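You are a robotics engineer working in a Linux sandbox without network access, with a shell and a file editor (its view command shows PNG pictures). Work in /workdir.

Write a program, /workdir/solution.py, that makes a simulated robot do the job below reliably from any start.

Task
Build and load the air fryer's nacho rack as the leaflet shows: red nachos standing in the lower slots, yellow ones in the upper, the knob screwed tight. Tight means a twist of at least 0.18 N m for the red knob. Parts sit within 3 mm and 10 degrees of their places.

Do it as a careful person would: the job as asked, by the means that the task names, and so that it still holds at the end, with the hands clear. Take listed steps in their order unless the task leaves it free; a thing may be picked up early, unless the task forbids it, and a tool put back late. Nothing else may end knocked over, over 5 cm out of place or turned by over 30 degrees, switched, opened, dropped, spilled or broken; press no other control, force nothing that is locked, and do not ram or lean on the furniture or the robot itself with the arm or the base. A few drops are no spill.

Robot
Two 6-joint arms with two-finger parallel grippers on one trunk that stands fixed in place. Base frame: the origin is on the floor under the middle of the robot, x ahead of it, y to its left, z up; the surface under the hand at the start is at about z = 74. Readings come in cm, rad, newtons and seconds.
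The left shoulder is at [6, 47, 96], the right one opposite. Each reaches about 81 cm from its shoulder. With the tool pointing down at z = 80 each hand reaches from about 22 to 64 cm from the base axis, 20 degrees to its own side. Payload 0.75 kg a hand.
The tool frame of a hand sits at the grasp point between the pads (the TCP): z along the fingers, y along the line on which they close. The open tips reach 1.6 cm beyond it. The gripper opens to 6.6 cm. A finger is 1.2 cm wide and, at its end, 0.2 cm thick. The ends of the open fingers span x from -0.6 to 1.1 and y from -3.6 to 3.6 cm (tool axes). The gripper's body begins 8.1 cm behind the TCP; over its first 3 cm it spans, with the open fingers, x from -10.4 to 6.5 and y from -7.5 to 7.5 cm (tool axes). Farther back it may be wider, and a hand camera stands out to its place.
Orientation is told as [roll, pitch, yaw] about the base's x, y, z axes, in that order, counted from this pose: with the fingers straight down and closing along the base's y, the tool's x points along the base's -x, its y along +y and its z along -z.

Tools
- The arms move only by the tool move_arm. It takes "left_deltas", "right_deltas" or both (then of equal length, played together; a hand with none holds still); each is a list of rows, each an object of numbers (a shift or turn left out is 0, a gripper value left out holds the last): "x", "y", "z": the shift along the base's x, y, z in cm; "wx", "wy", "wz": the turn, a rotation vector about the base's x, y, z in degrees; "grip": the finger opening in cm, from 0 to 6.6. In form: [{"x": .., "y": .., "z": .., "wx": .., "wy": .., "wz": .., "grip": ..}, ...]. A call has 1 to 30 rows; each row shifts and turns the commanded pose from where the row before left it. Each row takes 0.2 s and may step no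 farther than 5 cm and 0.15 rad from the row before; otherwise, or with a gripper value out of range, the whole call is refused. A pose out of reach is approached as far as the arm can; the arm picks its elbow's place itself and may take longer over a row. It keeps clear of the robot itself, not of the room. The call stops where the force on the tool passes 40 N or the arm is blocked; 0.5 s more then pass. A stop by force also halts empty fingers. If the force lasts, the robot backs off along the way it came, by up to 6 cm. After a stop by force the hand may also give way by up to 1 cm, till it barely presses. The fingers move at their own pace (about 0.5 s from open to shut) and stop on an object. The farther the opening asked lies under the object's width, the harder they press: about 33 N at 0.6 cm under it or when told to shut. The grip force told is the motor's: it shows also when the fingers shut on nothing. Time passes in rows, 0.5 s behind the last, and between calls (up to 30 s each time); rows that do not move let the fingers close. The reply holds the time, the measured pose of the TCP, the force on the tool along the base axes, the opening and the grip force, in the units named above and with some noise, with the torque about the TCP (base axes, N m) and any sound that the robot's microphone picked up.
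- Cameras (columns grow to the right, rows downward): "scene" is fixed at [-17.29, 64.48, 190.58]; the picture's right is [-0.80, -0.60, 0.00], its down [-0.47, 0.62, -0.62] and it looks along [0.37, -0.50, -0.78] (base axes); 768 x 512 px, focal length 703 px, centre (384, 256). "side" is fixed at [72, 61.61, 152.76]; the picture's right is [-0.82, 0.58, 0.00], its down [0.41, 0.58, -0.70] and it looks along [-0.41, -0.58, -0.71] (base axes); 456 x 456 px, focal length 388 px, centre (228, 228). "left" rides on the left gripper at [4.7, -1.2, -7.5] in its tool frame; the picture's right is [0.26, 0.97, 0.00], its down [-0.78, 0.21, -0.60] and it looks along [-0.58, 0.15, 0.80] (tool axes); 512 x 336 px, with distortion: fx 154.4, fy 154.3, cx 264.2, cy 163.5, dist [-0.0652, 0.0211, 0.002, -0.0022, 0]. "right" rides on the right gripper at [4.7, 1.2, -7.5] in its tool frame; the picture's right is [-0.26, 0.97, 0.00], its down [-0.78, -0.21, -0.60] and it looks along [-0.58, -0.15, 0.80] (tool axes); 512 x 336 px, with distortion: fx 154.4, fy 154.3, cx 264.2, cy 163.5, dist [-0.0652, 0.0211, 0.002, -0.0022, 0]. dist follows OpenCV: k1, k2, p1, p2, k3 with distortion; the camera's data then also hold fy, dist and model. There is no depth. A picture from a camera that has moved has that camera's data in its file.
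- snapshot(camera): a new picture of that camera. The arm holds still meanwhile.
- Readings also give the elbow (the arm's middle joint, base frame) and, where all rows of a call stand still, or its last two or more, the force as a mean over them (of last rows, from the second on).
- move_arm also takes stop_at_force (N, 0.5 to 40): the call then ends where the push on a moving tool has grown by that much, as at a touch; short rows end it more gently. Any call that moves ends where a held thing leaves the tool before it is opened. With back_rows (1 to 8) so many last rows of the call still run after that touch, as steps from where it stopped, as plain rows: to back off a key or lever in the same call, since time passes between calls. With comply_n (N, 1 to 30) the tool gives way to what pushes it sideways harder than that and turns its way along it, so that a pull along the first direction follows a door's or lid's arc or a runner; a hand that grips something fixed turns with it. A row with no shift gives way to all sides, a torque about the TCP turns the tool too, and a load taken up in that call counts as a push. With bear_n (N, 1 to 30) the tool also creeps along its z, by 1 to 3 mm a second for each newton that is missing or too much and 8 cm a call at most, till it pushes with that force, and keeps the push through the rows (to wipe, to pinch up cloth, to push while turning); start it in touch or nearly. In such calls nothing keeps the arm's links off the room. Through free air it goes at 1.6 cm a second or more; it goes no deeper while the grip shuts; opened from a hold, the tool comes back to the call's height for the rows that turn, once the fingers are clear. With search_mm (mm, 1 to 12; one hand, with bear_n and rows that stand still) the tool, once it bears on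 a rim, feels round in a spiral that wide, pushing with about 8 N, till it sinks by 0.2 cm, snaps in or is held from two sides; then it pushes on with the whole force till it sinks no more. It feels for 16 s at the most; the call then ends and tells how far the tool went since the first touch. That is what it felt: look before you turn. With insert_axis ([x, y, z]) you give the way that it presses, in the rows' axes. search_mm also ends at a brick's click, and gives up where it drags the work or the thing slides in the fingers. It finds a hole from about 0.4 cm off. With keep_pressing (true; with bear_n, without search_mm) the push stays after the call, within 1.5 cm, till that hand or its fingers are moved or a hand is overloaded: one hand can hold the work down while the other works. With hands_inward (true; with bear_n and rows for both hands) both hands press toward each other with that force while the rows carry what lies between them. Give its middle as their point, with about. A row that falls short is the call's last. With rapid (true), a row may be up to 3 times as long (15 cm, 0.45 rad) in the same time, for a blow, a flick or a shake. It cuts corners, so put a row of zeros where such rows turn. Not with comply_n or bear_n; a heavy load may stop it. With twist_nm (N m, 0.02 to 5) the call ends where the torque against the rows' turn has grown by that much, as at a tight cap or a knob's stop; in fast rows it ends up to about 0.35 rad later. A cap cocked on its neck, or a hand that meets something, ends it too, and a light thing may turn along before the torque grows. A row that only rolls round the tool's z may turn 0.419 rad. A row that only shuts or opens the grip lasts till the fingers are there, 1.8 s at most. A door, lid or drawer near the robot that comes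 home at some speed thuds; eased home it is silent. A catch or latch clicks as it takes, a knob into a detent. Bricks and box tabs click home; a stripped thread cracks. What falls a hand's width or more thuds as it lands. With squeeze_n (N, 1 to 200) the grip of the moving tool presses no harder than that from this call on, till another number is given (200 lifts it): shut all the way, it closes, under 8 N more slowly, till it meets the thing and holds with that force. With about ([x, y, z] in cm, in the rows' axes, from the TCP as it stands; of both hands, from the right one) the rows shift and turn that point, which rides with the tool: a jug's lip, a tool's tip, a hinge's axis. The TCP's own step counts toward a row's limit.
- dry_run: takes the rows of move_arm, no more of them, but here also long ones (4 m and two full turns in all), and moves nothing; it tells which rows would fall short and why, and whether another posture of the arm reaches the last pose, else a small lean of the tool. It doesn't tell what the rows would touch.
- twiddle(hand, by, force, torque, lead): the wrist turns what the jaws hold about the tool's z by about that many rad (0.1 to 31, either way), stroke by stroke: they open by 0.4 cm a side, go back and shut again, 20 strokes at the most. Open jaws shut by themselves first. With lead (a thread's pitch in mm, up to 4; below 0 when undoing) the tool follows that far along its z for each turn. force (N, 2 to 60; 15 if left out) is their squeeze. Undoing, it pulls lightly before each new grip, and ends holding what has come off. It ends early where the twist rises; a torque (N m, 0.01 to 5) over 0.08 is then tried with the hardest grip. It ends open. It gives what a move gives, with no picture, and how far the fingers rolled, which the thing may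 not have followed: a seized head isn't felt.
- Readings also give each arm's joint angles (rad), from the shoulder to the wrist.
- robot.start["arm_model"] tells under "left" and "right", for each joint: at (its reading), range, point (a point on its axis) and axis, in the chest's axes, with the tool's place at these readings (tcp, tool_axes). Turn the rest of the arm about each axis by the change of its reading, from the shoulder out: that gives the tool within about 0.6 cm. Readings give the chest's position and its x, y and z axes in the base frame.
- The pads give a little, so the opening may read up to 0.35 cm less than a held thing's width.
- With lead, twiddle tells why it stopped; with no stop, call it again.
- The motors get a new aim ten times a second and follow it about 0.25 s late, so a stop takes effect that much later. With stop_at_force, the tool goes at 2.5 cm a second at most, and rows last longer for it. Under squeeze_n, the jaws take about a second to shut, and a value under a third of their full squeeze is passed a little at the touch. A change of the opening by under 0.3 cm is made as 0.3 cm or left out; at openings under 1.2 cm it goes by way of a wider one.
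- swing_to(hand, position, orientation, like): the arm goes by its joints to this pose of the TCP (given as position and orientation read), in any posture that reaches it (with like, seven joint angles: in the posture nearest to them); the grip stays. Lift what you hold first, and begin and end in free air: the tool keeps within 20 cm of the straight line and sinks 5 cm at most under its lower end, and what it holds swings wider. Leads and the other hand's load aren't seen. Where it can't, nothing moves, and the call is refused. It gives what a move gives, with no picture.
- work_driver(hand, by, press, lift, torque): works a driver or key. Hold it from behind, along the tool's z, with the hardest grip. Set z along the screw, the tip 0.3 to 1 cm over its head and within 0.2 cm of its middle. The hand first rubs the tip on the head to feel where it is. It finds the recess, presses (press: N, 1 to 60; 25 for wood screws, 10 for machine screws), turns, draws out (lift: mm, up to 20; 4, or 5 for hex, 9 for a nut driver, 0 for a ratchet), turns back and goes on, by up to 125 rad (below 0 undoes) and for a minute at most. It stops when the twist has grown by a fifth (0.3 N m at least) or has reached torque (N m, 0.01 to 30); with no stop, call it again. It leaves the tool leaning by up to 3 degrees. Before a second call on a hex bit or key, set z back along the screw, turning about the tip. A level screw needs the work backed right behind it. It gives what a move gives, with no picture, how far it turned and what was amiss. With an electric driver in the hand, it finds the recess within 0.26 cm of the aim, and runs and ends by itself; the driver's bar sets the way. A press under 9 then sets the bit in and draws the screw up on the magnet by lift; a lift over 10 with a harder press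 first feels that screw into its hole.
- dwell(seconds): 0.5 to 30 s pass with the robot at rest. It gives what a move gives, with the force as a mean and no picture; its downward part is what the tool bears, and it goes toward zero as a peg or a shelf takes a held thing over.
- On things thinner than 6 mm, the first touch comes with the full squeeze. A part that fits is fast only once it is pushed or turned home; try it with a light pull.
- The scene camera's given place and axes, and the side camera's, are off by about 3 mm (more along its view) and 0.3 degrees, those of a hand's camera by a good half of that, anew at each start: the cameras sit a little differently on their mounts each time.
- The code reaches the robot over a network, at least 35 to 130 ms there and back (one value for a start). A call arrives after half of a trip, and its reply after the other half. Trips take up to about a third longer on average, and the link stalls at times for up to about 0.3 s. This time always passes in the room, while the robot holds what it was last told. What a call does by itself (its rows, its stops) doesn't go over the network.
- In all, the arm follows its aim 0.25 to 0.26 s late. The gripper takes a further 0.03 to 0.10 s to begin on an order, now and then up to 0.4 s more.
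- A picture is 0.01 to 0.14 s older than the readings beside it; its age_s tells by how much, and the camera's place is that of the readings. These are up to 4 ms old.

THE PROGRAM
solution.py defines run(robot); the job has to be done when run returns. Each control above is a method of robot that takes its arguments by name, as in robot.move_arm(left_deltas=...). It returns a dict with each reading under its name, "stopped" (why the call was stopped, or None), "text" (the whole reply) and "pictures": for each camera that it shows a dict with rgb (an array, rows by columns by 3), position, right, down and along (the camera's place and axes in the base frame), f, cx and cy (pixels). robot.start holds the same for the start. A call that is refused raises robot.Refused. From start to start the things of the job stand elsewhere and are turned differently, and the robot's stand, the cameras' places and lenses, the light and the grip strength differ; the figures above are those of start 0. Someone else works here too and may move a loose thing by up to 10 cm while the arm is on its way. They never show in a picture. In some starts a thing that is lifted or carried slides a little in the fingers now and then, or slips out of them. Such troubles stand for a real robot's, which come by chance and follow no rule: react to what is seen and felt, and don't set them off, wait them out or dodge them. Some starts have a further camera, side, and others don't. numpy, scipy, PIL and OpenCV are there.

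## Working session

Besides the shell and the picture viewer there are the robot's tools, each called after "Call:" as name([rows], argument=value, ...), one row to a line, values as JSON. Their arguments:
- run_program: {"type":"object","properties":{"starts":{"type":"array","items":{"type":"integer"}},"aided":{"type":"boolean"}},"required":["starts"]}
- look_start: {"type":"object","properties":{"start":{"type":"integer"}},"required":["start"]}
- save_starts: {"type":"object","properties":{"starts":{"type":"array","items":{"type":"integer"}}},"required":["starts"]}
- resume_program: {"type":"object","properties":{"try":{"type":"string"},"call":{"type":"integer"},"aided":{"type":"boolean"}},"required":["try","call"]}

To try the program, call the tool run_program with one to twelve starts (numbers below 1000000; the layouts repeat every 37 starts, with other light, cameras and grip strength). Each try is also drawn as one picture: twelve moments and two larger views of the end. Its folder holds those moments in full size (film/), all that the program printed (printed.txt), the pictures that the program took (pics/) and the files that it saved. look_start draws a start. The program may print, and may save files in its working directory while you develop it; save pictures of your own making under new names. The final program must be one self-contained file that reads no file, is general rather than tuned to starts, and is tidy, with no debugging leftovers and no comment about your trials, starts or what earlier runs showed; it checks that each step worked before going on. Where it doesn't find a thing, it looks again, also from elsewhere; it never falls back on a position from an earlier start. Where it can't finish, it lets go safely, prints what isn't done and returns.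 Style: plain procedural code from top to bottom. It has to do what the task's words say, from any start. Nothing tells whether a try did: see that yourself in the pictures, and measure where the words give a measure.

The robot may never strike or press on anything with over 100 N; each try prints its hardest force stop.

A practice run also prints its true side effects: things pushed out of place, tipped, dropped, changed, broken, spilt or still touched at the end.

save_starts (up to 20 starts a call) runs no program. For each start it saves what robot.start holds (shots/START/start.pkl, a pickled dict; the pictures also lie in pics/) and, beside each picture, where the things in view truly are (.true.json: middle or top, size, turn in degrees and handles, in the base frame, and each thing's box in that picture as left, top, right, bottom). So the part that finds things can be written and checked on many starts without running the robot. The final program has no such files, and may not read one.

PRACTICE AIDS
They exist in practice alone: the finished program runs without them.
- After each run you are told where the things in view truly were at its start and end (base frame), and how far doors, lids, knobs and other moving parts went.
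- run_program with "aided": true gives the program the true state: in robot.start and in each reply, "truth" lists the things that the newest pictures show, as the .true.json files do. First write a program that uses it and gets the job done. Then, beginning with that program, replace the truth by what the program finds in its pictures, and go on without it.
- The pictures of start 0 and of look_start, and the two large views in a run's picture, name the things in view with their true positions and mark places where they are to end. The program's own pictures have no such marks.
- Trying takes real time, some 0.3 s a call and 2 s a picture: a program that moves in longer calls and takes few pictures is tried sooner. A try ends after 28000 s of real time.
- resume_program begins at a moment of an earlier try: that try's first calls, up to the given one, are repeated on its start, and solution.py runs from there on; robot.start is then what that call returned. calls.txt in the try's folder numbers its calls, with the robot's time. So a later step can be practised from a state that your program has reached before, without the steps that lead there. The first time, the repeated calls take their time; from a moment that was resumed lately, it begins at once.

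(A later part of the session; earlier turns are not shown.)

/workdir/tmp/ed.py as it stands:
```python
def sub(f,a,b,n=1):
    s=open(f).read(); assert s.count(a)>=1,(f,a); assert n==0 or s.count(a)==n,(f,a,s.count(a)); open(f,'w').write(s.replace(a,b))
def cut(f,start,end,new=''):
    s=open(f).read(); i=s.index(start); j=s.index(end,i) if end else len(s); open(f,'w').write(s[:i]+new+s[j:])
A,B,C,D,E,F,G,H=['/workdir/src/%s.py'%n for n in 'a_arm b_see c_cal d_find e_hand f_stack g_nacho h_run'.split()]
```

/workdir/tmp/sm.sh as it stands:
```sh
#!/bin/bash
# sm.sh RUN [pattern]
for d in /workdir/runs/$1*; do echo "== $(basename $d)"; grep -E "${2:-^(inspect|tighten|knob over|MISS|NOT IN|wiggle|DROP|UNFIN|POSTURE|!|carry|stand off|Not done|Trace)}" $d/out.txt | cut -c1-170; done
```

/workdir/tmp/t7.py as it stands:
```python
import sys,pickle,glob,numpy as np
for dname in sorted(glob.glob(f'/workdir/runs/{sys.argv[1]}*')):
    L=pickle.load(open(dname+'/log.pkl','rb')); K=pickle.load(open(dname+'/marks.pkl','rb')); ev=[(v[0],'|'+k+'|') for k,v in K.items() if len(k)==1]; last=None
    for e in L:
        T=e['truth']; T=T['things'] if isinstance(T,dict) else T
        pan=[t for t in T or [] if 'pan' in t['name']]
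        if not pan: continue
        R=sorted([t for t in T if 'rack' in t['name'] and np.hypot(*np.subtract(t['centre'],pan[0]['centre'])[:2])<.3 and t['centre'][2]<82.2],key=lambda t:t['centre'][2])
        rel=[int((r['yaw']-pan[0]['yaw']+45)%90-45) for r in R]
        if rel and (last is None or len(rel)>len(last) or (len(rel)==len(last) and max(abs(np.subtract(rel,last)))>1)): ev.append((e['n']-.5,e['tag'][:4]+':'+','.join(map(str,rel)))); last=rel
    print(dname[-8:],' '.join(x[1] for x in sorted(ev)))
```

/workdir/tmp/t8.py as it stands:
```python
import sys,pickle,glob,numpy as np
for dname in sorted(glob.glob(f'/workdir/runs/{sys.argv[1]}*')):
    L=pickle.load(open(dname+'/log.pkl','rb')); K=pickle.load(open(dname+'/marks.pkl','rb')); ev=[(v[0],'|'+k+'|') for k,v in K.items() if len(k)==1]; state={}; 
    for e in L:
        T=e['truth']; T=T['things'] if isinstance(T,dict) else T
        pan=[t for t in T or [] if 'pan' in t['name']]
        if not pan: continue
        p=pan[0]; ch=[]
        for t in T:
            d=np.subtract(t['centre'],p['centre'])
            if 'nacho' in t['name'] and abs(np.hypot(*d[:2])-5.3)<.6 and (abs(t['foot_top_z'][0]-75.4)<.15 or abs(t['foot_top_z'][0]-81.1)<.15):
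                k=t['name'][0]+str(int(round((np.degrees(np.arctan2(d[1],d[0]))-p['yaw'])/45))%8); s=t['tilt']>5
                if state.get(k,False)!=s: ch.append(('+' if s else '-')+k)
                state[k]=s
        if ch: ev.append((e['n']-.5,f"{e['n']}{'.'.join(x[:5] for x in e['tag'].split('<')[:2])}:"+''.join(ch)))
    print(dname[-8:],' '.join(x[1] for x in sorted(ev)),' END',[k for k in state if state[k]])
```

Call:
run_program(starts=[0,3,10,16,13,14], aided=true)

```text
start 0: the program ran to its end; ended at 1572 s after 1131 calls; force stops 0; side effects: none; picture: runs/039_start0/film.png
truly, at the start (base frame, cm): black drip pan middle [47.0, -3.0, 79.1], turned -90.0 degrees; round slotted rack middle [45.4, 17.8, 75.0], turned -90.0 degrees; round slotted rack middle [46.2, -24.8, 75.0], turned 82.0 degrees; black riser middle [29.5, -22.1, 75.8], turned -97.0 degrees; red chilli nacho middle [28.4, 35.7, 77.5], turned -88.0 degrees; red chilli nacho middle [34.6, 35.9, 77.5], turned -88.0 degrees; red chilli nacho middle [37.7, 36.0, 77.5], turned -88.0 degrees; red chilli nacho middle [47.0, 36.4, 77.5], turned -88.0 degrees; red chilli nacho middle [40.3, -40.7, 77.5], turned -92.0 degrees; red chilli nacho middle [49.6, -40.9, 77.5], turned -92.0 degrees; red chilli nacho middle [52.7, -41.0, 77.5], turned -92.0 degrees; red chilli nacho middle [58.9, -41.2, 77.5], turned -92.0 degrees; yellow corn nacho middle [31.5, 35.8, 77.5], turned -88.0 degrees; yellow corn nacho middle [40.8, 36.2, 77.5], turned -88.0 degrees; yellow corn nacho middle [43.9, 36.3, 77.5], turned -88.0 degrees; yellow corn nacho middle [50.1, 36.5, 77.5], turned -88.0 degrees
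truly, at the end (base frame, cm): black drip pan middle [34.8, -2.8, 79.1], turned -126.0 degrees; round slotted rack middle [34.8, -2.9, 81.8], turned -125.0 degrees; round slotted rack middle [34.8, -2.8, 76.1], turned 144.0 degrees; black riser middle [34.8, -2.9, 79.0], turned -91.0 degrees; red chilli nacho middle [33.9, 2.4, 77.7], turned -81.0 degrees; red chilli nacho middle [30.6, 0.2, 77.7], turned -36.0 degrees; red chilli nacho middle [38.0, 1.2, 77.7], turned -126.0 degrees; red chilli nacho middle [40.0, -2.3, 77.7], turned 9.0 degrees; red chilli nacho middle [31.7, -7.0, 77.7], turned -126.0 degrees; red chilli nacho middle [29.4, -3.7, 77.7], turned -171.0 degrees; red chilli nacho middle [35.6, -8.0, 77.7], turned -81.0 degrees; red chilli nacho middle [38.9, -6.2, 77.7], turned 144.0 degrees; yellow corn nacho middle [33.8, 2.4, 83.4], turned -80.0 degrees; yellow corn nacho middle [30.5, 0.2, 83.4], turned -35.0 degrees; yellow corn nacho middle [37.9, 1.6, 83.4], turned -126.0 degrees; yellow corn nacho middle [29.7, -3.7, 83.4], turned 10.0 degrees
STOPPED 897 stopped in row 16 (right hand): the torque grew by the amount asked; the commanded pose is now the measured one 0.9470873016336999

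start 3: the program ran to its end; ended at 2001 s after 1527 calls; force stops 0; side effects: none; picture: runs/039_start3/film.png
truly, at the start (base frame, cm): black drip pan middle [44.0, 0.7, 79.1], turned -90.0 degrees; round slotted rack middle [59.2, 21.0, 75.0], turned 100.0 degrees; round slotted rack middle [50.8, -19.1, 75.0], turned 85.0 degrees; black riser middle [30.7, -4.2, 75.8], turned -123.0 degrees; red chilli nacho middle [43.9, 36.4, 77.5], turned -91.0 degrees; red chilli nacho middle [50.1, 36.3, 77.5], turned -91.0 degrees; red chilli nacho middle [53.2, 36.2, 77.5], turned -91.0 degrees; red chilli nacho middle [62.5, 36.1, 77.5], turned -91.0 degrees; red chilli nacho middle [42.6, -34.0, 77.5], turned -92.0 degrees; red chilli nacho middle [51.9, -34.3, 77.5], turned -92.0 degrees; red chilli nacho middle [55.0, -34.4, 77.5], turned -92.0 degrees; red chilli nacho middle [61.1, -34.6, 77.5], turned -92.0 degrees; yellow corn nacho middle [47.0, 36.3, 77.5], turned -91.0 degrees; yellow corn nacho middle [56.3, 36.2, 77.5], turned -91.0 degrees; yellow corn nacho middle [59.4, 36.2, 77.5], turned -91.0 degrees; yellow corn nacho middle [65.6, 36.1, 77.5], turned -91.0 degrees
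truly, at the end (base frame, cm): black drip pan middle [36.9, -0.3, 79.1], turned -87.0 degrees; round slotted rack middle [36.9, -0.3, 81.8], turned 93.0 degrees; round slotted rack middle [36.9, -0.3, 76.1], turned 93.0 degrees; black riser middle [36.8, -0.3, 79.0], turned -125.0 degrees; red chilli nacho middle [33.0, 3.6, 77.7], turned -42.0 degrees; red chilli nacho middle [36.6, 5.0, 77.7], turned -87.0 degrees; red chilli nacho middle [31.7, -0.5, 77.7], turned 3.0 degrees; red chilli nacho middle [40.4, 3.5, 77.7], turned -132.0 degrees; red chilli nacho middle [33.4, -4.1, 77.7], turned -132.0 degrees; red chilli nacho middle [37.2, -5.4, 77.7], turned -87.0 degrees; red chilli nacho middle [40.8, -3.8, 77.7], turned 137.0 degrees; red chilli nacho middle [42.3, 0.0, 77.7], turned -178.0 degrees; yellow corn nacho middle [32.8, 3.3, 83.4], turned -42.0 degrees; yellow corn nacho middle [36.6, 5.1, 83.4], turned -87.0 degrees; yellow corn nacho middle [31.6, -0.6, 83.4], turned 3.0 degrees; yellow corn nacho middle [40.3, 3.6, 83.4], turned -132.0 degrees
STOPPED 1081 stopped in row 28 (right hand): the torque grew by the amount asked; the commanded pose is now the measured one 0.7560030817544677

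start 10: the program ran to its end; ended at 304 s after 202 calls; force stops 0; side effects: none; picture: runs/039_start10/film.png
truly, at the start (base frame, cm): black drip pan middle [52.0, 2.0, 79.1], turned -90.0 degrees; round slotted rack middle [41.9, 22.6, 75.0], turned -75.0 degrees; round slotted rack middle [41.6, -18.1, 75.0], turned -5.0 degrees; black riser middle [32.6, 5.9, 75.8], turned 74.0 degrees; red chilli nacho middle [43.9, 42.6, 77.5], turned -100.0 degrees; red chilli nacho middle [50.0, 41.5, 77.5], turned -100.0 degrees; red chilli nacho middle [53.1, 41.0, 77.5], turned -100.0 degrees; red chilli nacho middle [62.2, 39.4, 77.5], turned -100.0 degrees; red chilli nacho middle [38.7, -33.0, 77.5], turned -97.0 degrees; red chilli nacho middle [47.9, -34.2, 77.5], turned -97.0 degrees; red chilli nacho middle [51.0, -34.6, 77.5], turned -97.0 degrees; red chilli nacho middle [57.1, -35.4, 77.5], turned -97.0 degrees; yellow corn nacho middle [46.9, 42.0, 77.5], turned -100.0 degrees; yellow corn nacho middle [56.1, 40.4, 77.5], turned -100.0 degrees; yellow corn nacho middle [59.2, 39.9, 77.5], turned -100.0 degrees; yellow corn nacho middle [65.3, 38.8, 77.5], turned -100.0 degrees
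truly, at the end (base frame, cm): black drip pan middle [37.1, -1.5, 79.1], turned -53.0 degrees; round slotted rack middle [41.9, 22.6, 75.0], turned -75.0 degrees; round slotted rack middle [37.1, -1.5, 76.1], turned 33.0 degrees; black riser middle [30.4, 15.6, 75.4], turned 26.0 degrees; red chilli nacho middle [43.9, 42.6, 77.5], turned -100.0 degrees; red chilli nacho middle [50.0, 41.5, 77.5], turned -100.0 degrees; red chilli nacho middle [53.1, 41.0, 77.5], turned -100.0 degrees; red chilli nacho middle [62.2, 39.4, 77.5], turned -100.0 degrees; red chilli nacho middle [38.7, -33.0, 77.5], turned -97.0 degrees; red chilli nacho middle [47.9, -34.2, 77.5], turned -97.0 degrees; red chilli nacho middle [51.0, -34.6, 77.5], turned -97.0 degrees; red chilli nacho middle [57.1, -35.4, 77.5], turned -97.0 degrees; yellow corn nacho middle [46.9, 42.0, 77.5], turned -100.0 degrees; yellow corn nacho middle [56.1, 40.4, 77.5], turned -100.0 degrees; yellow corn nacho middle [59.2, 39.9, 77.5], turned -100.0 degrees; yellow corn nacho middle [65.3, 38.8, 77.5], turned -100.0 degrees
STOPPED 189 stopped in row 5 (left hand): the held thing left the tool; the commanded pose is now the measured one 1.5916885058811538
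DROPPED 189 2.58 [30.61 13.66 86.92]
UNFINISHED the riser was not found 201

start 16: the program ran to its end; ended at 2512 s after 1878 calls; force stops 0; side effects: none; picture: runs/039_start16/film.png
truly, at the start (base frame, cm): black drip pan middle [62.0, 7.0, 79.1], turned -90.0 degrees; round slotted rack middle [53.3, 28.4, 75.0], turned -91.0 degrees; round slotted rack middle [53.2, -13.0, 75.0], turned -85.0 degrees; black riser middle [49.5, 2.2, 75.8], turned 97.0 degrees; red chilli nacho middle [53.8, 47.3, 77.5], turned -102.0 degrees; red chilli nacho middle [59.9, 46.0, 77.5], turned -102.0 degrees; red chilli nacho middle [62.9, 45.3, 77.5], turned -102.0 degrees; red chilli nacho middle [72.0, 43.3, 77.5], turned -102.0 degrees; red chilli nacho middle [49.8, -31.1, 77.5], turned -83.0 degrees; red chilli nacho middle [59.1, -30.0, 77.5], turned -83.0 degrees; red chilli nacho middle [62.2, -29.6, 77.5], turned -83.0 degrees; red chilli nacho middle [68.3, -28.9, 77.5], turned -83.0 degrees; yellow corn nacho middle [56.8, 46.7, 77.5], turned -102.0 degrees; yellow corn nacho middle [65.9, 44.6, 77.5], turned -102.0 degrees; yellow corn nacho middle [68.9, 44.0, 77.5], turned -102.0 degrees; yellow corn nacho middle [75.0, 42.6, 77.5], turned -102.0 degrees
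truly, at the end (base frame, cm): black drip pan middle [43.2, 5.9, 79.1], turned -147.0 degrees; round slotted rack middle [43.1, 5.9, 76.1], turned -147.0 degrees; round slotted rack middle [43.2, 5.9, 81.8], turned -57.0 degrees; black riser middle [43.3, 5.9, 79.0], turned 96.0 degrees; red chilli nacho middle [46.0, 1.6, 77.7], turned 123.0 degrees; red chilli nacho middle [47.4, 8.7, 77.7], turned 33.0 degrees; red chilli nacho middle [48.0, 4.6, 77.7], turned 168.0 degrees; red chilli nacho middle [41.8, 0.9, 77.7], turned 78.0 degrees; red chilli nacho middle [40.2, 9.9, 77.7], turned -57.0 degrees; red chilli nacho middle [44.0, 11.1, 77.7], turned -102.0 degrees; red chilli nacho middle [38.3, 6.9, 77.7], turned -12.0 degrees; red chilli nacho middle [38.7, 3.4, 77.7], turned -147.0 degrees; yellow corn nacho middle [44.3, 11.1, 83.4], turned 78.0 degrees; yellow corn nacho middle [47.8, 8.9, 83.4], turned -147.0 degrees; yellow corn nacho middle [48.4, 4.8, 83.4], turned 168.0 degrees; yellow corn nacho middle [46.1, 1.3, 83.4], turned 123.0 degrees
STOPPED 108 stopped in row 18 (left hand): the held thing left the tool; the commanded pose is now the measured one 1.3430135555990903
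DROPPED 108 0.96 [49.85  7.97 83.09]
STOPPED 1336 stopped in row 16 (left hand): the torque grew by the amount asked; the commanded pose is now the measured one 0.7670344232990651

start 13: the program ran to its end; ended at 2498 s after 2006 calls; force stops 1, the hardest at 40 N; side effects: none; picture: runs/039_start13/film.png
truly, at the start (base frame, cm): black drip pan middle [57.0, 7.0, 79.1], turned -90.0 degrees; round slotted rack middle [47.9, 27.4, 75.0], turned -82.0 degrees; round slotted rack middle [54.9, -14.7, 75.0], turned 85.0 degrees; black riser middle [63.8, 21.3, 75.8], turned -77.0 degrees; red chilli nacho middle [41.2, 46.2, 77.5], turned -86.0 degrees; red chilli nacho middle [47.4, 46.6, 77.5], turned -86.0 degrees; red chilli nacho middle [50.5, 46.8, 77.5], turned -86.0 degrees; red chilli nacho middle [59.8, 47.4, 77.5], turned -86.0 degrees; red chilli nacho middle [45.1, -29.6, 77.5], turned -98.0 degrees; red chilli nacho middle [54.3, -30.9, 77.5], turned -98.0 degrees; red chilli nacho middle [57.3, -31.4, 77.5], turned -98.0 degrees; red chilli nacho middle [63.5, -32.2, 77.5], turned -98.0 degrees; yellow corn nacho middle [44.3, 46.4, 77.5], turned -86.0 degrees; yellow corn nacho middle [53.6, 47.0, 77.5], turned -86.0 degrees; yellow corn nacho middle [56.7, 47.2, 77.5], turned -86.0 degrees; yellow corn nacho middle [62.9, 47.6, 77.5], turned -86.0 degrees
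truly, at the end (base frame, cm): black drip pan middle [41.9, 5.5, 79.1], turned -54.0 degrees; round slotted rack middle [41.9, 5.4, 76.1], turned -145.0 degrees; round slotted rack middle [41.9, 5.4, 81.8], turned 125.0 degrees; black riser middle [41.9, 5.4, 79.0], turned -116.0 degrees; red chilli nacho middle [36.9, 6.3, 77.7], turned -10.0 degrees; red chilli nacho middle [46.0, 8.7, 77.7], turned -145.0 degrees; red chilli nacho middle [47.0, 4.2, 77.7], turned -10.0 degrees; red chilli nacho middle [44.7, 0.9, 77.7], turned -55.0 degrees; red chilli nacho middle [38.8, 9.8, 77.7], turned -55.0 degrees; red chilli nacho middle [40.9, 0.2, 77.7], turned -100.0 degrees; red chilli nacho middle [42.9, 10.7, 77.7], turned -100.0 degrees; red chilli nacho middle [37.5, 2.3, 77.7], turned -145.0 degrees; yellow corn nacho middle [42.8, 10.8, 83.4], turned -100.0 degrees; yellow corn nacho middle [46.4, 8.5, 83.4], turned 34.0 degrees; yellow corn nacho middle [45.0, 1.0, 83.4], turned -55.0 degrees; yellow corn nacho middle [47.2, 4.4, 83.4], turned -10.0 degrees
STOPPED 1546 stopped in row 14 (left hand): the torque grew by the amount asked; the commanded pose is now the measured one 0.7818788718612745

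start 14: the program ran to its end; ended at 3273 s after 2635 calls; force stops 0; side effects: none; picture: runs/039_start14/film.png
truly, at the start (base frame, cm): black drip pan middle [57.0, -3.0, 79.1], turned -90.0 degrees; round slotted rack middle [48.2, 18.3, 75.0], turned -70.0 degrees; round slotted rack middle [48.2, -23.1, 75.0], turned -80.0 degrees; black riser middle [40.3, -6.3, 75.8], turned 48.0 degrees; red chilli nacho middle [43.5, 37.8, 77.5], turned -96.0 degrees; red chilli nacho middle [49.7, 37.2, 77.5], turned -96.0 degrees; red chilli nacho middle [52.8, 36.9, 77.5], turned -96.0 degrees; red chilli nacho middle [62.0, 36.0, 77.5], turned -96.0 degrees; red chilli nacho middle [47.8, -41.2, 77.5], turned -86.0 degrees; red chilli nacho middle [57.1, -40.6, 77.5], turned -86.0 degrees; red chilli nacho middle [60.2, -40.4, 77.5], turned -86.0 degrees; red chilli nacho middle [66.4, -40.0, 77.5], turned -86.0 degrees; yellow corn nacho middle [46.6, 37.5, 77.5], turned -96.0 degrees; yellow corn nacho middle [55.9, 36.6, 77.5], turned -96.0 degrees; yellow corn nacho middle [58.9, 36.3, 77.5], turned -96.0 degrees; yellow corn nacho middle [65.1, 35.6, 77.5], turned -96.0 degrees
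truly, at the end (base frame, cm): black drip pan middle [38.9, 4.1, 79.1], turned -60.0 degrees; round slotted rack middle [38.9, 4.1, 76.1], turned -60.0 degrees; round slotted rack middle [38.9, 4.1, 81.8], turned -60.0 degrees; black riser middle [39.0, 4.1, 79.0], turned 52.0 degrees; red chilli nacho middle [34.1, 5.5, 77.7], turned -15.0 degrees; red chilli nacho middle [43.4, 7.0, 77.7], turned 30.0 degrees; red chilli nacho middle [44.1, 2.8, 77.7], turned -15.0 degrees; red chilli nacho middle [41.3, -0.7, 77.7], turned -60.0 degrees; red chilli nacho middle [36.5, 8.5, 77.7], turned 119.0 degrees; red chilli nacho middle [37.2, -0.9, 77.7], turned -105.0 degrees; red chilli nacho middle [40.0, 9.2, 77.7], turned 75.0 degrees; red chilli nacho middle [34.5, 1.9, 77.7], turned -150.0 degrees; yellow corn nacho middle [40.7, 9.2, 83.3], turned -105.0 degrees; yellow corn nacho middle [43.4, 6.7, 83.4], turned 30.0 degrees; yellow corn nacho middle [41.5, -0.6, 83.4], turned -60.0 degrees; yellow corn nacho middle [44.2, 2.7, 83.4], turned -14.0 degrees
STOPPED 106 stopped in row 20 (right hand): the held thing left the tool; the commanded pose is now the measured one 1.1481021638249995
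DROPPED 106 1.05 [54.52 -3.66 82.88]
STOPPED 1325 stopped in row 21 (left hand): the torque grew by the amount asked; the commanded pose is now the measured one 0.8230335560478789
```

```bash
cd /workdir
python3 tmp/t8.py 039; python3 tmp/t7.py 039; tmp/sm.sh 039 '^(inspect|MISS|NOT IN|SLID|wiggle|DROP|UNFIN|POSTURE|!|STOP|Not done|Trace|MARK)' | cut -c1-230
```

```text
9_start0 |1| |2| |3| |4| |5| 792look_.regri:+r7 811look_.regri:-r7 830look_.regri:+r4+r3 851look_.regri:-r3 871look_.regri:+r3+r2 |6| |7| |8|  END ['r4', 'r3', 'r2']
_start10 |1| |2|  END []
_start13 |1| |2| |3| 409look_.set_n:+r7 650locat.turn_:+r3 675look_.set_n:+r0 689look_.take_:-r7-r3 742look_.set_n:+r5+r1+r4+r7 755look_.take_:-r0 772look_.set_n:+r2+r6 785locat.centr:-r7 805locat.turn_:-r5-r2-r1+r7-r6 845look_.take_:-r4 858look_.set_n:-r7 924look_.set_n:+r2+r1 936locat.centr:+r5+r0+r4+r3+r6 956locat.turn_:-r5-r0-r4-r6 974locat.turn_:+r0+r4 1001look_.set_n:-r0+r7 1016look_.take_:-r1 1029look_.set_n:+r1 1042look_.take_:-r2 1072look_.take_:-r1-r7-r3 1085look_.set_n:+r0+r3 1097look_.take_:-r4 1111look_.set_n:-r3 1161look_.take_:-r0 1175look_.set_n:+r1+r0 |4| 1325locat.turn_:+r3 |5| 1496look_.regri:+r2-r3 |6| |7| |8|  END ['r2', 'r1', 'r0']
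_start14 |1| |2| |3| 465look_.set_n:+r7 633look_.take_:+r3 754look_.set_n:+r0-r7+r6 766look_.take_:-r3 850look_.take_:-r0 895locat.turn_:-r6 939look_.set_n:+r5+r0+r4+r3+r6 970locat.turn_:-r5-r0-r4-r3-r6 |4| |5| |6| 1571look_.take_:+y3+y2+y0 1632look_.take_:-y2 1645look_.set_n:+r2+y2-y0 1657look_.take_:-y3 1756look_.set_n:+y3 1770look_.take_:-y3 1810look_.set_n:+r7+r3+r6+y3-y2 1851locat.inspe:-y3+y0 1976look_.set_n:+y3+y2 2017locat.inspe:-y0 2040look_.set_n:+y0+y1 2054look_.take_:-y2 2079look_.take_:-y3 2142look_.set_n:+r0+y3+y2 2168look_.set_n:-y3 2180look_.take_:+y3 2204look_.take_:-y0 2232locat.inspe:-y1 2271look_.take_:-y2 2284look_.set_n:+y2+y0 2361look_.set_n:-y3-y2 2531look_.take_:+y3 2556locat.inspe:-y0 |7| |8|  END ['r6', 'r7', 'r3', 'r2', 'r0', 'y3']
_start16 |1| |2| |3| 571look_.take_:+r7+r0 695locat.turn_:+r3-r7-r0 747look_.set_n:+r7 761locat.centr:-r3 778locat.turn_:+r2+r3 803look_.set_n:+r4+r0 817look_.take_:-r2-r4 841look_.take_:-r3 868locat.centr:-r7 886locat.turn_:+r3 927look_.take_:-r3 950locat.centr:-r0 |4| |5| 1328look_.regri:+r0 1347locat.screw:+r3 |6| 1415look_.set_n:+r2+r5 1429look_.take_:-r2 1465look_.set_n:+r6 1536look_.take_:+y5 1634look_.set_n:+r1+y4+y2 1646look_.take_:-y5 1727locat.inspe:-y2 1759look_.take_:-y4 |7| |8|  END ['r0', 'r6', 'r5', 'r3', 'r1']
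9_start3 |1| |2| |3| 574locat.turn_:+r4 641look_.take_:-r4 704locat.turn_:+r5 747locat.centr:-r5 |4| |5| 933look_.regri:+r5 |6| |7| |8|  END ['r5']
9_start0 |1| loca:-1 |2| |3| loca:6 loca:8 loca:3 loca:1 look:3 loca:1 |4| loca:1,1 loca:1,6 loca:0,8 loca:1,4 loca:1,1 |5| look:1,3 look:0,1 |6| |7| |8|
_start10 |1| loca:-4 |2|
_start13 |1| loca:1 |2| |3| loca:5 loca:8 loca:2 loca:-2 look:0 look:3 loca:-3 loca:-1 look:2 loca:0 look:2 look:-1 loca:-3 loca:-1 look:1 loca:-1 loca:6 loca:1 loca:-1 look:-3 look:0 look:3 look:1 look:-1 look:-3 loca:0 |4| loca:0,0 loca:0,5 loca:0,8 loca:0,3 loca:0,0 |5| |6| |7| |8|
_start14 |1| loca:-3 |2| |3| loca:3 loca:7 loca:2 loca:-1 look:1 look:-2 look:-4 look:-2 look:1 look:4 look:6 look:3 look:1 loca:-1 |4| loca:-1,-1 loca:-1,4 loca:0,8 loca:-1,2 loca:-1,-1 |5| |6| |7| |8|
_start16 |1| loca:-3 |2| |3| loca:2 loca:8 loca:2 loca:0 look:2 look:0 loca:-2 loca:0 look:-2 loca:0 look:-2 look:-4 loca:-1 loca:-3 loca:0 |4| loca:1,0 loca:1,5 loca:0,8 loca:1,4 loca:1,2 |5| look:0,0 |6| |7| |8|
9_start3 |1| loca:-2 |2| |3| loca:3 loca:6 loca:8 loca:2 loca:-1 look:1 loca:3 loca:-1 loca:1 |4| loca:1,0 loca:1,5 loca:1,8 loca:1,3 loca:1,1 |5| |6| |7| |8|
== 039_start0
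MARK survey 49 t 85.7
MARK 1 65 t 112.5
MARK 2 131 t 191.4
MARK 3 165 t 228.5
inspect 520 3 [(-0.08, -1), (-0.0, 0), (-0.16, -1), (-0.24, 0), (-0.06, 1), (-0.03, -1), (0.1, 0), (-0.01, -1)] [0.02, 0.02, -0.15, -0.3, -0.15, -0.08, 0.11, 0.05] [-119.
inspect 575 3 [(-0.07, -1), (0.06, 1), (-0.14, -1), (0.01, -1), (-0.1, 1), (-0.08, -1), (0.09, 0), (0.03, -1)] [-0.02, 0.05, -0.06, 0.05, -0.15, -0.18, 0.02, -0.02] [-119
MARK 4 575 t 746.7
MARK 5 711 t 908.0
wiggle 732 0.12 [ 0.1  0.6  7.5  0.1 -0.1  0. ] [ 2.   4.4 14. ]
wiggle 733 0.2 [ 0.6  0.6  7.3  0.5 -0.5  0.1] [-1.3  0.5  8.1]
STOPPED 897 stopped in row 16 (right hand): the torque grew by the amount asked; the commanded pose is now the measured one 0.9470873016336999
MARK 6 909 t 1274.5
inspect 1130 3 [(-0.12, 0), (-0.15, 0), (0.15, 0), (0.05, -1), (0.02, 1), (-0.16, 1), (-0.11, 1), (0.06, 0)] [None, None, 0.16, 0.09, 0.0, -0.14, None, None] [-126.0, -12
MARK 7 1130 t 1564.7
MARK 8 1130 t 1564.7
== 039_start10
MARK survey 55 t 95.8
MARK 1 114 t 188.2
MARK 2 175 t 259.8
STOPPED 189 stopped in row 5 (left hand): the held thing left the tool; the commanded pose is now the measured one 1.5916885058811538
DROPPED 189 2.58 [30.61 13.66 86.92]
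UNFINISHED the riser was not found 201
Not done: riser, red nachos, upper rack, knob, yellow nachos, stands back in place; the riser was not found.
== 039_start13
MARK survey 49 t 82.3
MARK 1 85 t 141.7
MARK 2 143 t 203.9
MARK 3 176 t 238.6
inspect 659 3 [(-0.09, 0), (-0.08, 0), (0.06, -1), (0.02, -8), (-0.03, -1), (-0.13, 0), (-0.11, 0), (-0.05, -6)] [-0.06, -0.1, 0.01, 0.0, -0.07, -0.1, -0.07, 0.0] [-46.0,
inspect 725 3 [(-0.11, -9), (-0.05, 0), (0.04, 1), (-0.09, 1), (-0.07, 0), (-0.16, -1), (-0.18, 0), (-0.24, 0)] [-0.13, -0.1, 0.0, -0.1, -0.07, -0.1, -0.14, -0.3] [-46.0,
inspect 814 3 [(-0.01, 0), (-0.13, 0), (-0.04, -1), (-0.09, 1), (-0.07, -9), (-0.1, -1), (-0.24, 1), (-0.01, -8)] [0.01, -0.1, -0.07, -0.1, -0.13, -0.1, -0.21, 0.0] [-46.
inspect 905 3 [(0.0, 0), (-0.14, -1), (-0.05, 0), (-0.07, 4), (0.0, 0), (-0.13, -1), (0.02, 1), (0.2, 1)] [0.0, -0.1, 0.0, -0.1, 0.08, -0.1, 0.01, 0.1] [-46.0, -137.0, 85
inspect 983 3 [(-0.04, 5), (-0.11, 8), (-0.02, 8), (-0.34, -9), (-0.27, -8), (-0.23, 0), (0.18, 0), (0.07, 1)] [-0.05, -0.08, 0.03, -0.3, -0.28, -0.19, 0.15, 0.0] [-46.0,
inspect 1132 3 [(-0.19, 8), (-0.06, 0), (0.01, -1), (0.1, 3), (0.08, -1), (-0.16, 0), (0.1, 0), (-0.2, 0)] [-0.19, -0.1, -0.07, 0.1, 0.08, -0.1, 0.15, -0.2] [-46.0, -136.
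inspect 1218 3 [(0.03, 9), (-0.09, 8), (0.0, 0), (0.04, 3), (0.1, 0), (-0.18, -1), (0.07, 0), (0.03, 0)] [0.09, 0.02, 0.01, 0.1, 0.08, -0.2, 0.08, 0.0] [-46.0, -136.0, 85
MARK 4 1218 t 1456.7
MARK 5 1362 t 1618.6
STOPPED 1546 stopped in row 14 (left hand): the torque grew by the amount asked; the commanded pose is now the measured one 0.7818788718612745
MARK 6 1557 t 1951.9
NOT IN 1602 0.86
SLIDE 1611 0.0
NOT IN 1619 0.98
SLIDE 1630 0.0
inspect 1873 3 [(0.06, 0), (0.1, 0), (0.31, -1), (-0.02, 0), (-0.32, 0), (-0.01, 0), (-0.21, 0), (0.26, 1)] [0.16, 0.17, None, None, None, None, -0.2, 0.29] [-54.0, -145.
inspect 1987 3 [(0.03, 1), (0.1, 0), (-0.03, -1), (-0.05, -2), (-0.11, 1), (0.01, 0), (0.07, 1), (0.01, 1)] [0.16, 0.17, None, None, None, None, 0.08, 0.09] [-54.0, -145.
MARK 7 1987 t 2464.2
MARK 8 2005 t 2495.3
== 039_start14
MARK survey 51 t 86.9
STOPPED 106 stopped in row 20 (right hand): the held thing left the tool; the commanded pose is now the measured one 1.1481021638249995
DROPPED 106 1.05 [54.52 -3.66 82.88]
MARK 1 126 t 194.7
MARK 2 207 t 287.6
MARK 3 246 t 334.5
NOT IN 604 1.74
SLIDE 613 0.56
inspect 689 3 [(-0.24, -1), (-0.29, -9), (0.22, 0), (-0.16, 0), (-0.05, 1), (-0.14, 9), (-0.21, 1), (-0.3, 0)] [-0.28, -0.3, 0.22, -0.09, 0.02, -0.18, -0.2, -0.29] [-46.0
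NOT IN 715 1.21
SLIDE 725 0.0
inspect 923 3 [(0.07, -4), (-0.05, 1), (-0.13, 1), (-0.13, 0), (-0.14, 0), (0.05, 1), (0.02, 0), (-0.23, 0)] [0.0, -0.1, -0.14, -0.1, -0.07, 0.1, 0.08, -0.2] [-46.0, -46.
inspect 979 3 [(0.06, 0), (-0.06, 3), (-0.14, 0), (-0.17, 0), (-0.13, 0), (0.03, 0), (0.01, 0), (0.05, 0)] [0.01, -0.1, -0.14, -0.1, -0.13, 0.1, 0.08, 0.11] [-46.0, -47.0
MARK 4 979 t 1227.5
MARK 5 1119 t 1389.5
STOPPED 1325 stopped in row 21 (left hand): the torque grew by the amount asked; the commanded pose is now the measured one 0.8230335560478789
MARK 6 1336 t 1760.4
inspect 1604 3 [(-0.06, 10), (0.1, 10), (-0.03, 10), (0.14, -1), (0.02, 3), (0.05, 0), (-0.17, -10), (-0.35, 0)] [0.02, 0.14, None, None, None, None, -0.2, -0.28] [-58.0,
inspect 1741 3 [(-0.06, 10), (-0.01, 1), (0.02, -1), None, (-0.09, 11), (0.06, 11), (-0.17, 1), (0.06, 1)] [0.02, 0.04, None, None, None, None, -0.19, 0.16] [-58.0, -58.0
inspect 1857 3 [(0.05, 0), (0.25, 2), (-0.19, 10), (-0.35, -1), (-0.19, -4), (-0.19, -10), (-0.13, -9), (0.17, 1)] [0.22, 0.3, None, None, None, None, 0.0, 0.28] [-58.0, 
inspect 2023 3 [(0.11, -11), (0.07, 10), (-0.12, -11), (-0.37, -1), (-0.07, 11), (-0.01, -9), (0.19, 0), (0.32, 0)] [0.22, 0.17, None, None, None, None, 0.22, 0.28] [-59.
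inspect 2238 3 [(0.03, 9), (-0.08, 10), (-0.13, 10), (-0.3, 1), (-0.19, -10), (-0.1, -10), (0.05, 1), (-0.33, 0)] [0.02, -0.02, None, None, None, None, 0.07, -0.2] [-59.0
inspect 2432 3 [(-0.18, -1), (0.23, 0), (-0.11, 9), (-0.19, 0), (0.22, -10), (0.14, 2), (0.06, 10), (0.09, 0)] [-0.1, 0.3, None, None, None, None, 0.07, 0.18] [-60.0, -60
NOT IN 2455 1.33
SLIDE 2464 0.11
inspect 2562 3 [(-0.15, -1), (0.06, 9), (0.11, -1), (-0.28, 0), (-0.14, -9), (0.1, 1), (0.06, 0), (0.16, 0)] [-0.1, 0.11, None, None, None, None, 0.07, 0.18] [-60.0, -60.
inspect 2598 3 [(-0.14, -1), (0.06, 10), (0.08, -1), (-0.09, -1), (-0.14, -9), (0.11, 1), (0.03, 0), (0.12, -1)] [-0.1, 0.11, None, None, None, None, 0.07, 0.18] [-60.0, 
MARK 7 2598 t 3212.7
MARK 8 2634 t 3269.8
== 039_start16
MARK survey 49 t 85.1
STOPPED 108 stopped in row 18 (left hand): the held thing left the tool; the commanded pose is now the measured one 1.3430135555990903
DROPPED 108 0.96 [49.85  7.97 83.09]
MARK 1 133 t 206.4
MARK 2 194 t 275.0
MARK 3 228 t 312.9
inspect 704 3 [(-0.24, 1), (-0.29, -8), (-0.08, -1), (0.04, 1), (-0.03, 0), (-0.1, -1), (-0.06, -1), (-0.08, 0)] [-0.24, -0.22, -0.02, 0.13, -0.04, -0.07, -0.1, -0.16] [-
inspect 787 3 [(-0.04, -9), (0.13, 8), (-0.09, -2), (0.04, 0), (-0.08, 0), (-0.14, 8), (-0.1, 0), (-0.1, 1)] [0.03, 0.21, -0.04, 0.03, -0.11, -0.09, -0.1, -0.07] [-128.0,
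inspect 895 3 [(0.09, 0), (-0.09, 8), (-0.11, -2), (-0.02, 0), (-0.11, 0), (0.08, 0), (-0.06, 9), (-0.06, 1)] [0.1, 0.01, -0.11, -0.08, -0.18, 0.13, -0.06, -0.07] [-128.0
inspect 977 3 [(0.09, 0), (-0.01, -1), (-0.1, -1), (-0.0, -2), (-0.11, 0), (0.07, -1), (-0.02, 2), (-0.06, 0)] [0.18, 0.05, -0.1, -0.07, -0.1, 0.05, -0.02, -0.05] [-128.0
MARK 4 977 t 1275.4
MARK 5 1164 t 1492.7
STOPPED 1336 stopped in row 16 (left hand): the torque grew by the amount asked; the commanded pose is now the measured one 0.7670344232990651
MARK 6 1347 t 1829.4
inspect 1618 3 [(-0.14, 2), (0.06, 10), (0.04, -10), (-0.13, 1), (-0.06, 0), (-0.03, 10), (-0.23, 0), (-0.14, 0)] [0.0, 0.14, None, None, None, None, -0.22, -0.08] [-147.
inspect 1733 3 [(-0.12, -11), (-0.0, 0), (-0.2, -1), (-0.38, 0), (-0.24, 10), (0.14, 1), (0.16, 1), (-0.08, 0)] [-0.08, 0.02, None, None, None, None, 0.14, 0.02] [-147.0,
inspect 1838 3 [(0.01, -1), (0.0, 1), (0.01, -2), (-0.09, 0), (-0.06, 1), (0.12, 1), (0.18, 0), (-0.04, 0)] [0.19, 0.02, None, None, None, None, 0.14, 0.02] [-147.0, -147
MARK 7 1838 t 2436.8
MARK 8 1877 t 2508.6
== 039_start3
MARK survey 49 t 84.7
MARK 1 87 t 141.5
MARK 2 157 t 223.9
wiggle 189 0.12 [-0.1 -0.2 34.   0.   0.  -0. ] [-2.4 -2.3 15. ]
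MARK 3 195 t 267.7
SLID 519 0.49
inspect 583 3 [(-0.2, 0), (-0.08, 0), (0.0, -8), (0.01, 0), (0.13, 0), (-0.11, 1), (-0.13, -1), (-0.29, -1)] [-0.2, -0.06, -0.04, 0.03, 0.17, -0.14, -0.2, -0.39] [-80.0, 
NOT IN 661 1.25
SLIDE 671 0.0
inspect 713 3 [(0.04, 0), (-0.12, 0), (0.05, 0), (-0.05, 9), (-0.16, 0), (-0.15, 0), (-0.14, -1), (-0.06, -1)] [0.08, -0.06, 0.08, -0.04, -0.14, -0.22, -0.22, -0.06] [-80
inspect 756 3 [(0.08, 0), (-0.11, 0), (0.04, 0), (0.13, -5), (-0.18, 1), (-0.16, 1), (-0.15, -1), (-0.06, -1)] [0.09, -0.11, 0.09, 0.16, -0.12, -0.28, -0.2, -0.03] [-80.0
MARK 4 756 t 944.7
MARK 5 899 t 1105.8
STOPPED 1081 stopped in row 28 (right hand): the torque grew by the amount asked; the commanded pose is now the measured one 0.7560030817544677
MARK 6 1092 t 1450.5
inspect 1311 3 [(-0.28, 0), (0.05, 0), (0.09, 0), (0.15, 1), (0.25, 4), (0.1, -1), (0.06, 0), (0.01, -1)] [None, -0.06, 0.0, 0.08, 0.11, None, None, None] [-87.0, 93.0, 9
inspect 1373 3 [(0.11, -1), (-0.02, -1), (0.06, 0), (0.05, 1), (-0.0, 1), (0.1, -1), (0.04, 8), (-0.0, -1)] [None, -0.06, 0.1, 0.15, 0.0, None, None, None] [-88.0, 93.0, 
inspect 1409 3 [None, (-0.02, 0), (0.07, 0), (0.1, 0), (-0.0, 2), (0.09, -1), (-0.04, -1), (0.03, -1)] [None, -0.06, 0.1, 0.15, 0.0, None, None, None] [-88.0, 93.0, 93.0]
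inspect 1450 3 [(0.2, -1), (-0.06, -1), None, (0.12, 0), (-0.02, 2), (0.11, -1), (-0.07, -1), (-0.01, -1)] [None, -0.06, 0.0, 0.08, -0.09, None, None, None] [-88.0, 93.0,
inspect 1508 3 [(-0.01, -1), (-0.01, 0), (0.17, -1), (0.11, 1), (-0.03, 1), (0.11, -1), (-0.09, -1), (-0.03, -1)] [None, -0.13, 0.11, 0.16, 0.01, None, None, None] [-87.0
MARK 7 1508 t 1966.0
MARK 8 1526 t 1998.3
```

```bash
cd /workdir; grep -H -E "^DROPPED|left the tool" runs/0*/out.txt | grep DROPPED | cut -c1-120; ls -d runs/* | wc -l; grep -H -E "^(SLID|SLIDE)" runs/0*/out.txt | cut -c1-80; tail -40 runs/039_start10/out.txt | cut -c1-160
```

```text
runs/025_start0/out.txt:DROPPED 103 0.95 [39.28 -3.62 82.83]
runs/025_start0/out.txt:DROPPED 486 2.4 [44.5  18.37 86.44]
runs/031_start1/out.txt:DROPPED 80 1.08 [40.19 -2.92 82.63]
runs/031_start6/out.txt:DROPPED 60 0.99 [54.62  3.18 82.8 ]
runs/031_start6/out.txt:DROPPED 77 1.04 [49.21  3.17 82.72]
runs/031_start6/out.txt:DROPPED 92 1.05 [42.01  3.82 83.  ]
runs/033_start6/out.txt:DROPPED 795 2.79 [39.61  4.06 85.45]
runs/036_start10/out.txt:DROPPED 108 1.07 [40.51  1.76 82.67]
runs/036_start11/out.txt:DROPPED 60 1.07 [38.5  -2.98 82.92]
runs/036_start12/out.txt:DROPPED 101 1.1 [47.17 -7.73 83.25]
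runs/036_start12/out.txt:DROPPED 116 1.1 [40.05 -6.19 83.11]
runs/036_start12/out.txt:DROPPED 134 1.1 [43.47 -7.06 83.05]
runs/036_start16/out.txt:DROPPED 113 0.96 [48.66  8.01 83.15]
runs/036_start4/out.txt:DROPPED 155 1.05 [29.28  2.17 82.75]
runs/036_start5/out.txt:DROPPED 79 1.08 [40.    2.61 82.75]
runs/036_start5/out.txt:DROPPED 93 1.08 [34.07  2.76 82.81]
runs/036_start5/out.txt:DROPPED 165 2.62 [53.06 17.33 91.07]
runs/037_start14/out.txt:DROPPED 84 1.09 [45.7  -0.26 82.79]
runs/038_start10/out.txt:DROPPED 99 1.07 [39.99  1.01 82.9 ]
runs/038_start10/out.txt:DROPPED 150 2.35 [ 41.47 -17.3   86.66]
runs/038_start16/out.txt:DROPPED 99 0.96 [47.79  7.81 83.28]
runs/038_start5/out.txt:DROPPED 80 1.08 [40.63  2.71 82.83]
runs/038_start5/out.txt:DROPPED 94 1.08 [35.    2.67 82.84]
runs/039_start10/out.txt:DROPPED 189 2.58 [30.61 13.66 86.92]
runs/039_start14/out.txt:DROPPED 106 1.05 [54.52 -3.66 82.88]
runs/039_start16/out.txt:DROPPED 108 0.96 [49.85  7.97 83.09]
70
runs/038_start0/out.txt:SLID 988 0.54
runs/038_start10/out.txt:SLID 513 1.13
runs/038_start3/out.txt:SLID 420 0.61
runs/038_start5/out.txt:SLID 975 0.53
runs/038_start9/out.txt:SLID 377 0.57
runs/039_start13/out.txt:SLIDE 1611 0.0
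runs/039_start13/out.txt:SLIDE 1630 0.0
runs/039_start14/out.txt:SLIDE 613 0.56
runs/039_start14/out.txt:SLIDE 725 0.0
runs/039_start14/out.txt:SLIDE 2464 0.11
runs/039_start3/out.txt:SLID 519 0.49
runs/039_start3/out.txt:SLIDE 671 0.0
  refit riser [24.69 -7.29 74.    0.    0.    0.  ] 0.12 3
  refit riser [25.39 -8.15 74.   -0.   -0.    0.  ] 0.08 2
  refit riser [ 25.02 -23.67  74.    -0.    -0.    -0.  ] 0.09 4
  refit riser [ 24.86 -23.06  74.    -0.     0.    -0.  ] 0.1 4
  refit riser [ 25.26 -24.17  74.    -0.     0.    -0.  ] 0.07 3
  refit riser [ 24.82 -20.42  74.     0.    -0.    -0.  ] 0.08 3
  refit riser [ 24.99 -19.52  74.    -0.     0.    -0.  ] 0.06 2
  refit riser [ 25.39 -20.84  74.    -0.    -0.    -0.  ] 0.05 2
  refit riser [29.68 15.53 74.    0.   -0.    0.  ] 0.45 9
  refit riser [29.57 15.84 74.    0.   -0.   -0.  ] 0.3 6
  refit riser [29.7  15.42 74.   -0.   -0.    0.  ] 0.4 8
  refit riser [ 26.4  -12.39  74.    -0.    -0.     0.  ] 0.27 7
  refit riser [ 26.43 -11.29  74.     0.    -0.     0.  ] 0.43 13
  refit riser [ 26.45 -13.59  74.     0.    -0.     0.  ] 0.39 9
  refit riser [26.48 -8.77 74.    0.   -0.    0.  ] 0.19 7
  refit riser [26.44 -8.14 74.    0.   -0.    0.  ] 0.23 9
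  refit riser [ 26.42 -10.44  74.     0.    -0.     0.  ] 0.29 9
  refit riser [31.63  5.77 74.   -0.    0.    0.  ] 0.33 8
  refit riser [31.08  6.69 74.   -0.   -0.    0.  ] 0.12 3
  refit riser [31.8   4.73 74.    0.   -0.   -0.  ] 0.29 7
  refit riser [26.35 24.5  74.    0.    0.   -0.  ] 0.2 4
  refit riser [26.17 24.18 74.    0.   -0.    0.  ] 0.25 5
  refit riser [26.37 25.75 74.    0.   -0.    0.  ] 0.25 5
  refit riser [26.44 39.83 74.   -0.    0.   -0.  ] 0.23 5
  refit riser [26.13 38.2  74.    0.   -0.    0.  ] 0.23 5
  refit riser [26.29 40.23 74.   -0.   -0.   -0.  ] 0.23 5
  refit riser [68.99  0.16 74.    0.    0.    0.  ] 0.43 3
  refit riser [68.11  1.28 74.   -0.    0.   -0.  ] 0.12 1
  refit riser [69.08 -0.14 74.   -0.   -0.   -0.  ] 0.43 3
  refit riser [39.3   6.16 74.    0.    0.   -0.  ] 0.08 2
  refit riser [38.51  7.03 74.    0.    0.   -0.  ] 0.2 4
  refit riser [39.1   5.83 74.   -0.   -0.   -0.  ] 0.27 6
  refit riser [69.18 -2.92 74.   -0.    0.   -0.  ] 0.14 2
  refit riser [68.82 -2.85 74.   -0.    0.   -0.  ] 0.2 3
  refit riser [70.   -3.98 74.    0.   -0.    0.  ] 0.21 3
  refit riser [71.13 -7.81 74.   -0.    0.    0.  ] 0.2 4
  refit riser [69.8  -6.43 74.   -0.   -0.   -0.  ] 0.15 3
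  refit riser [71.55 -8.34 74.    0.    0.   -0.  ] 0.2 4
UNFINISHED the riser was not found 201
Not done: riser, red nachos, upper rack, knob, yellow nachos, stands back in place; the riser was not found.
```

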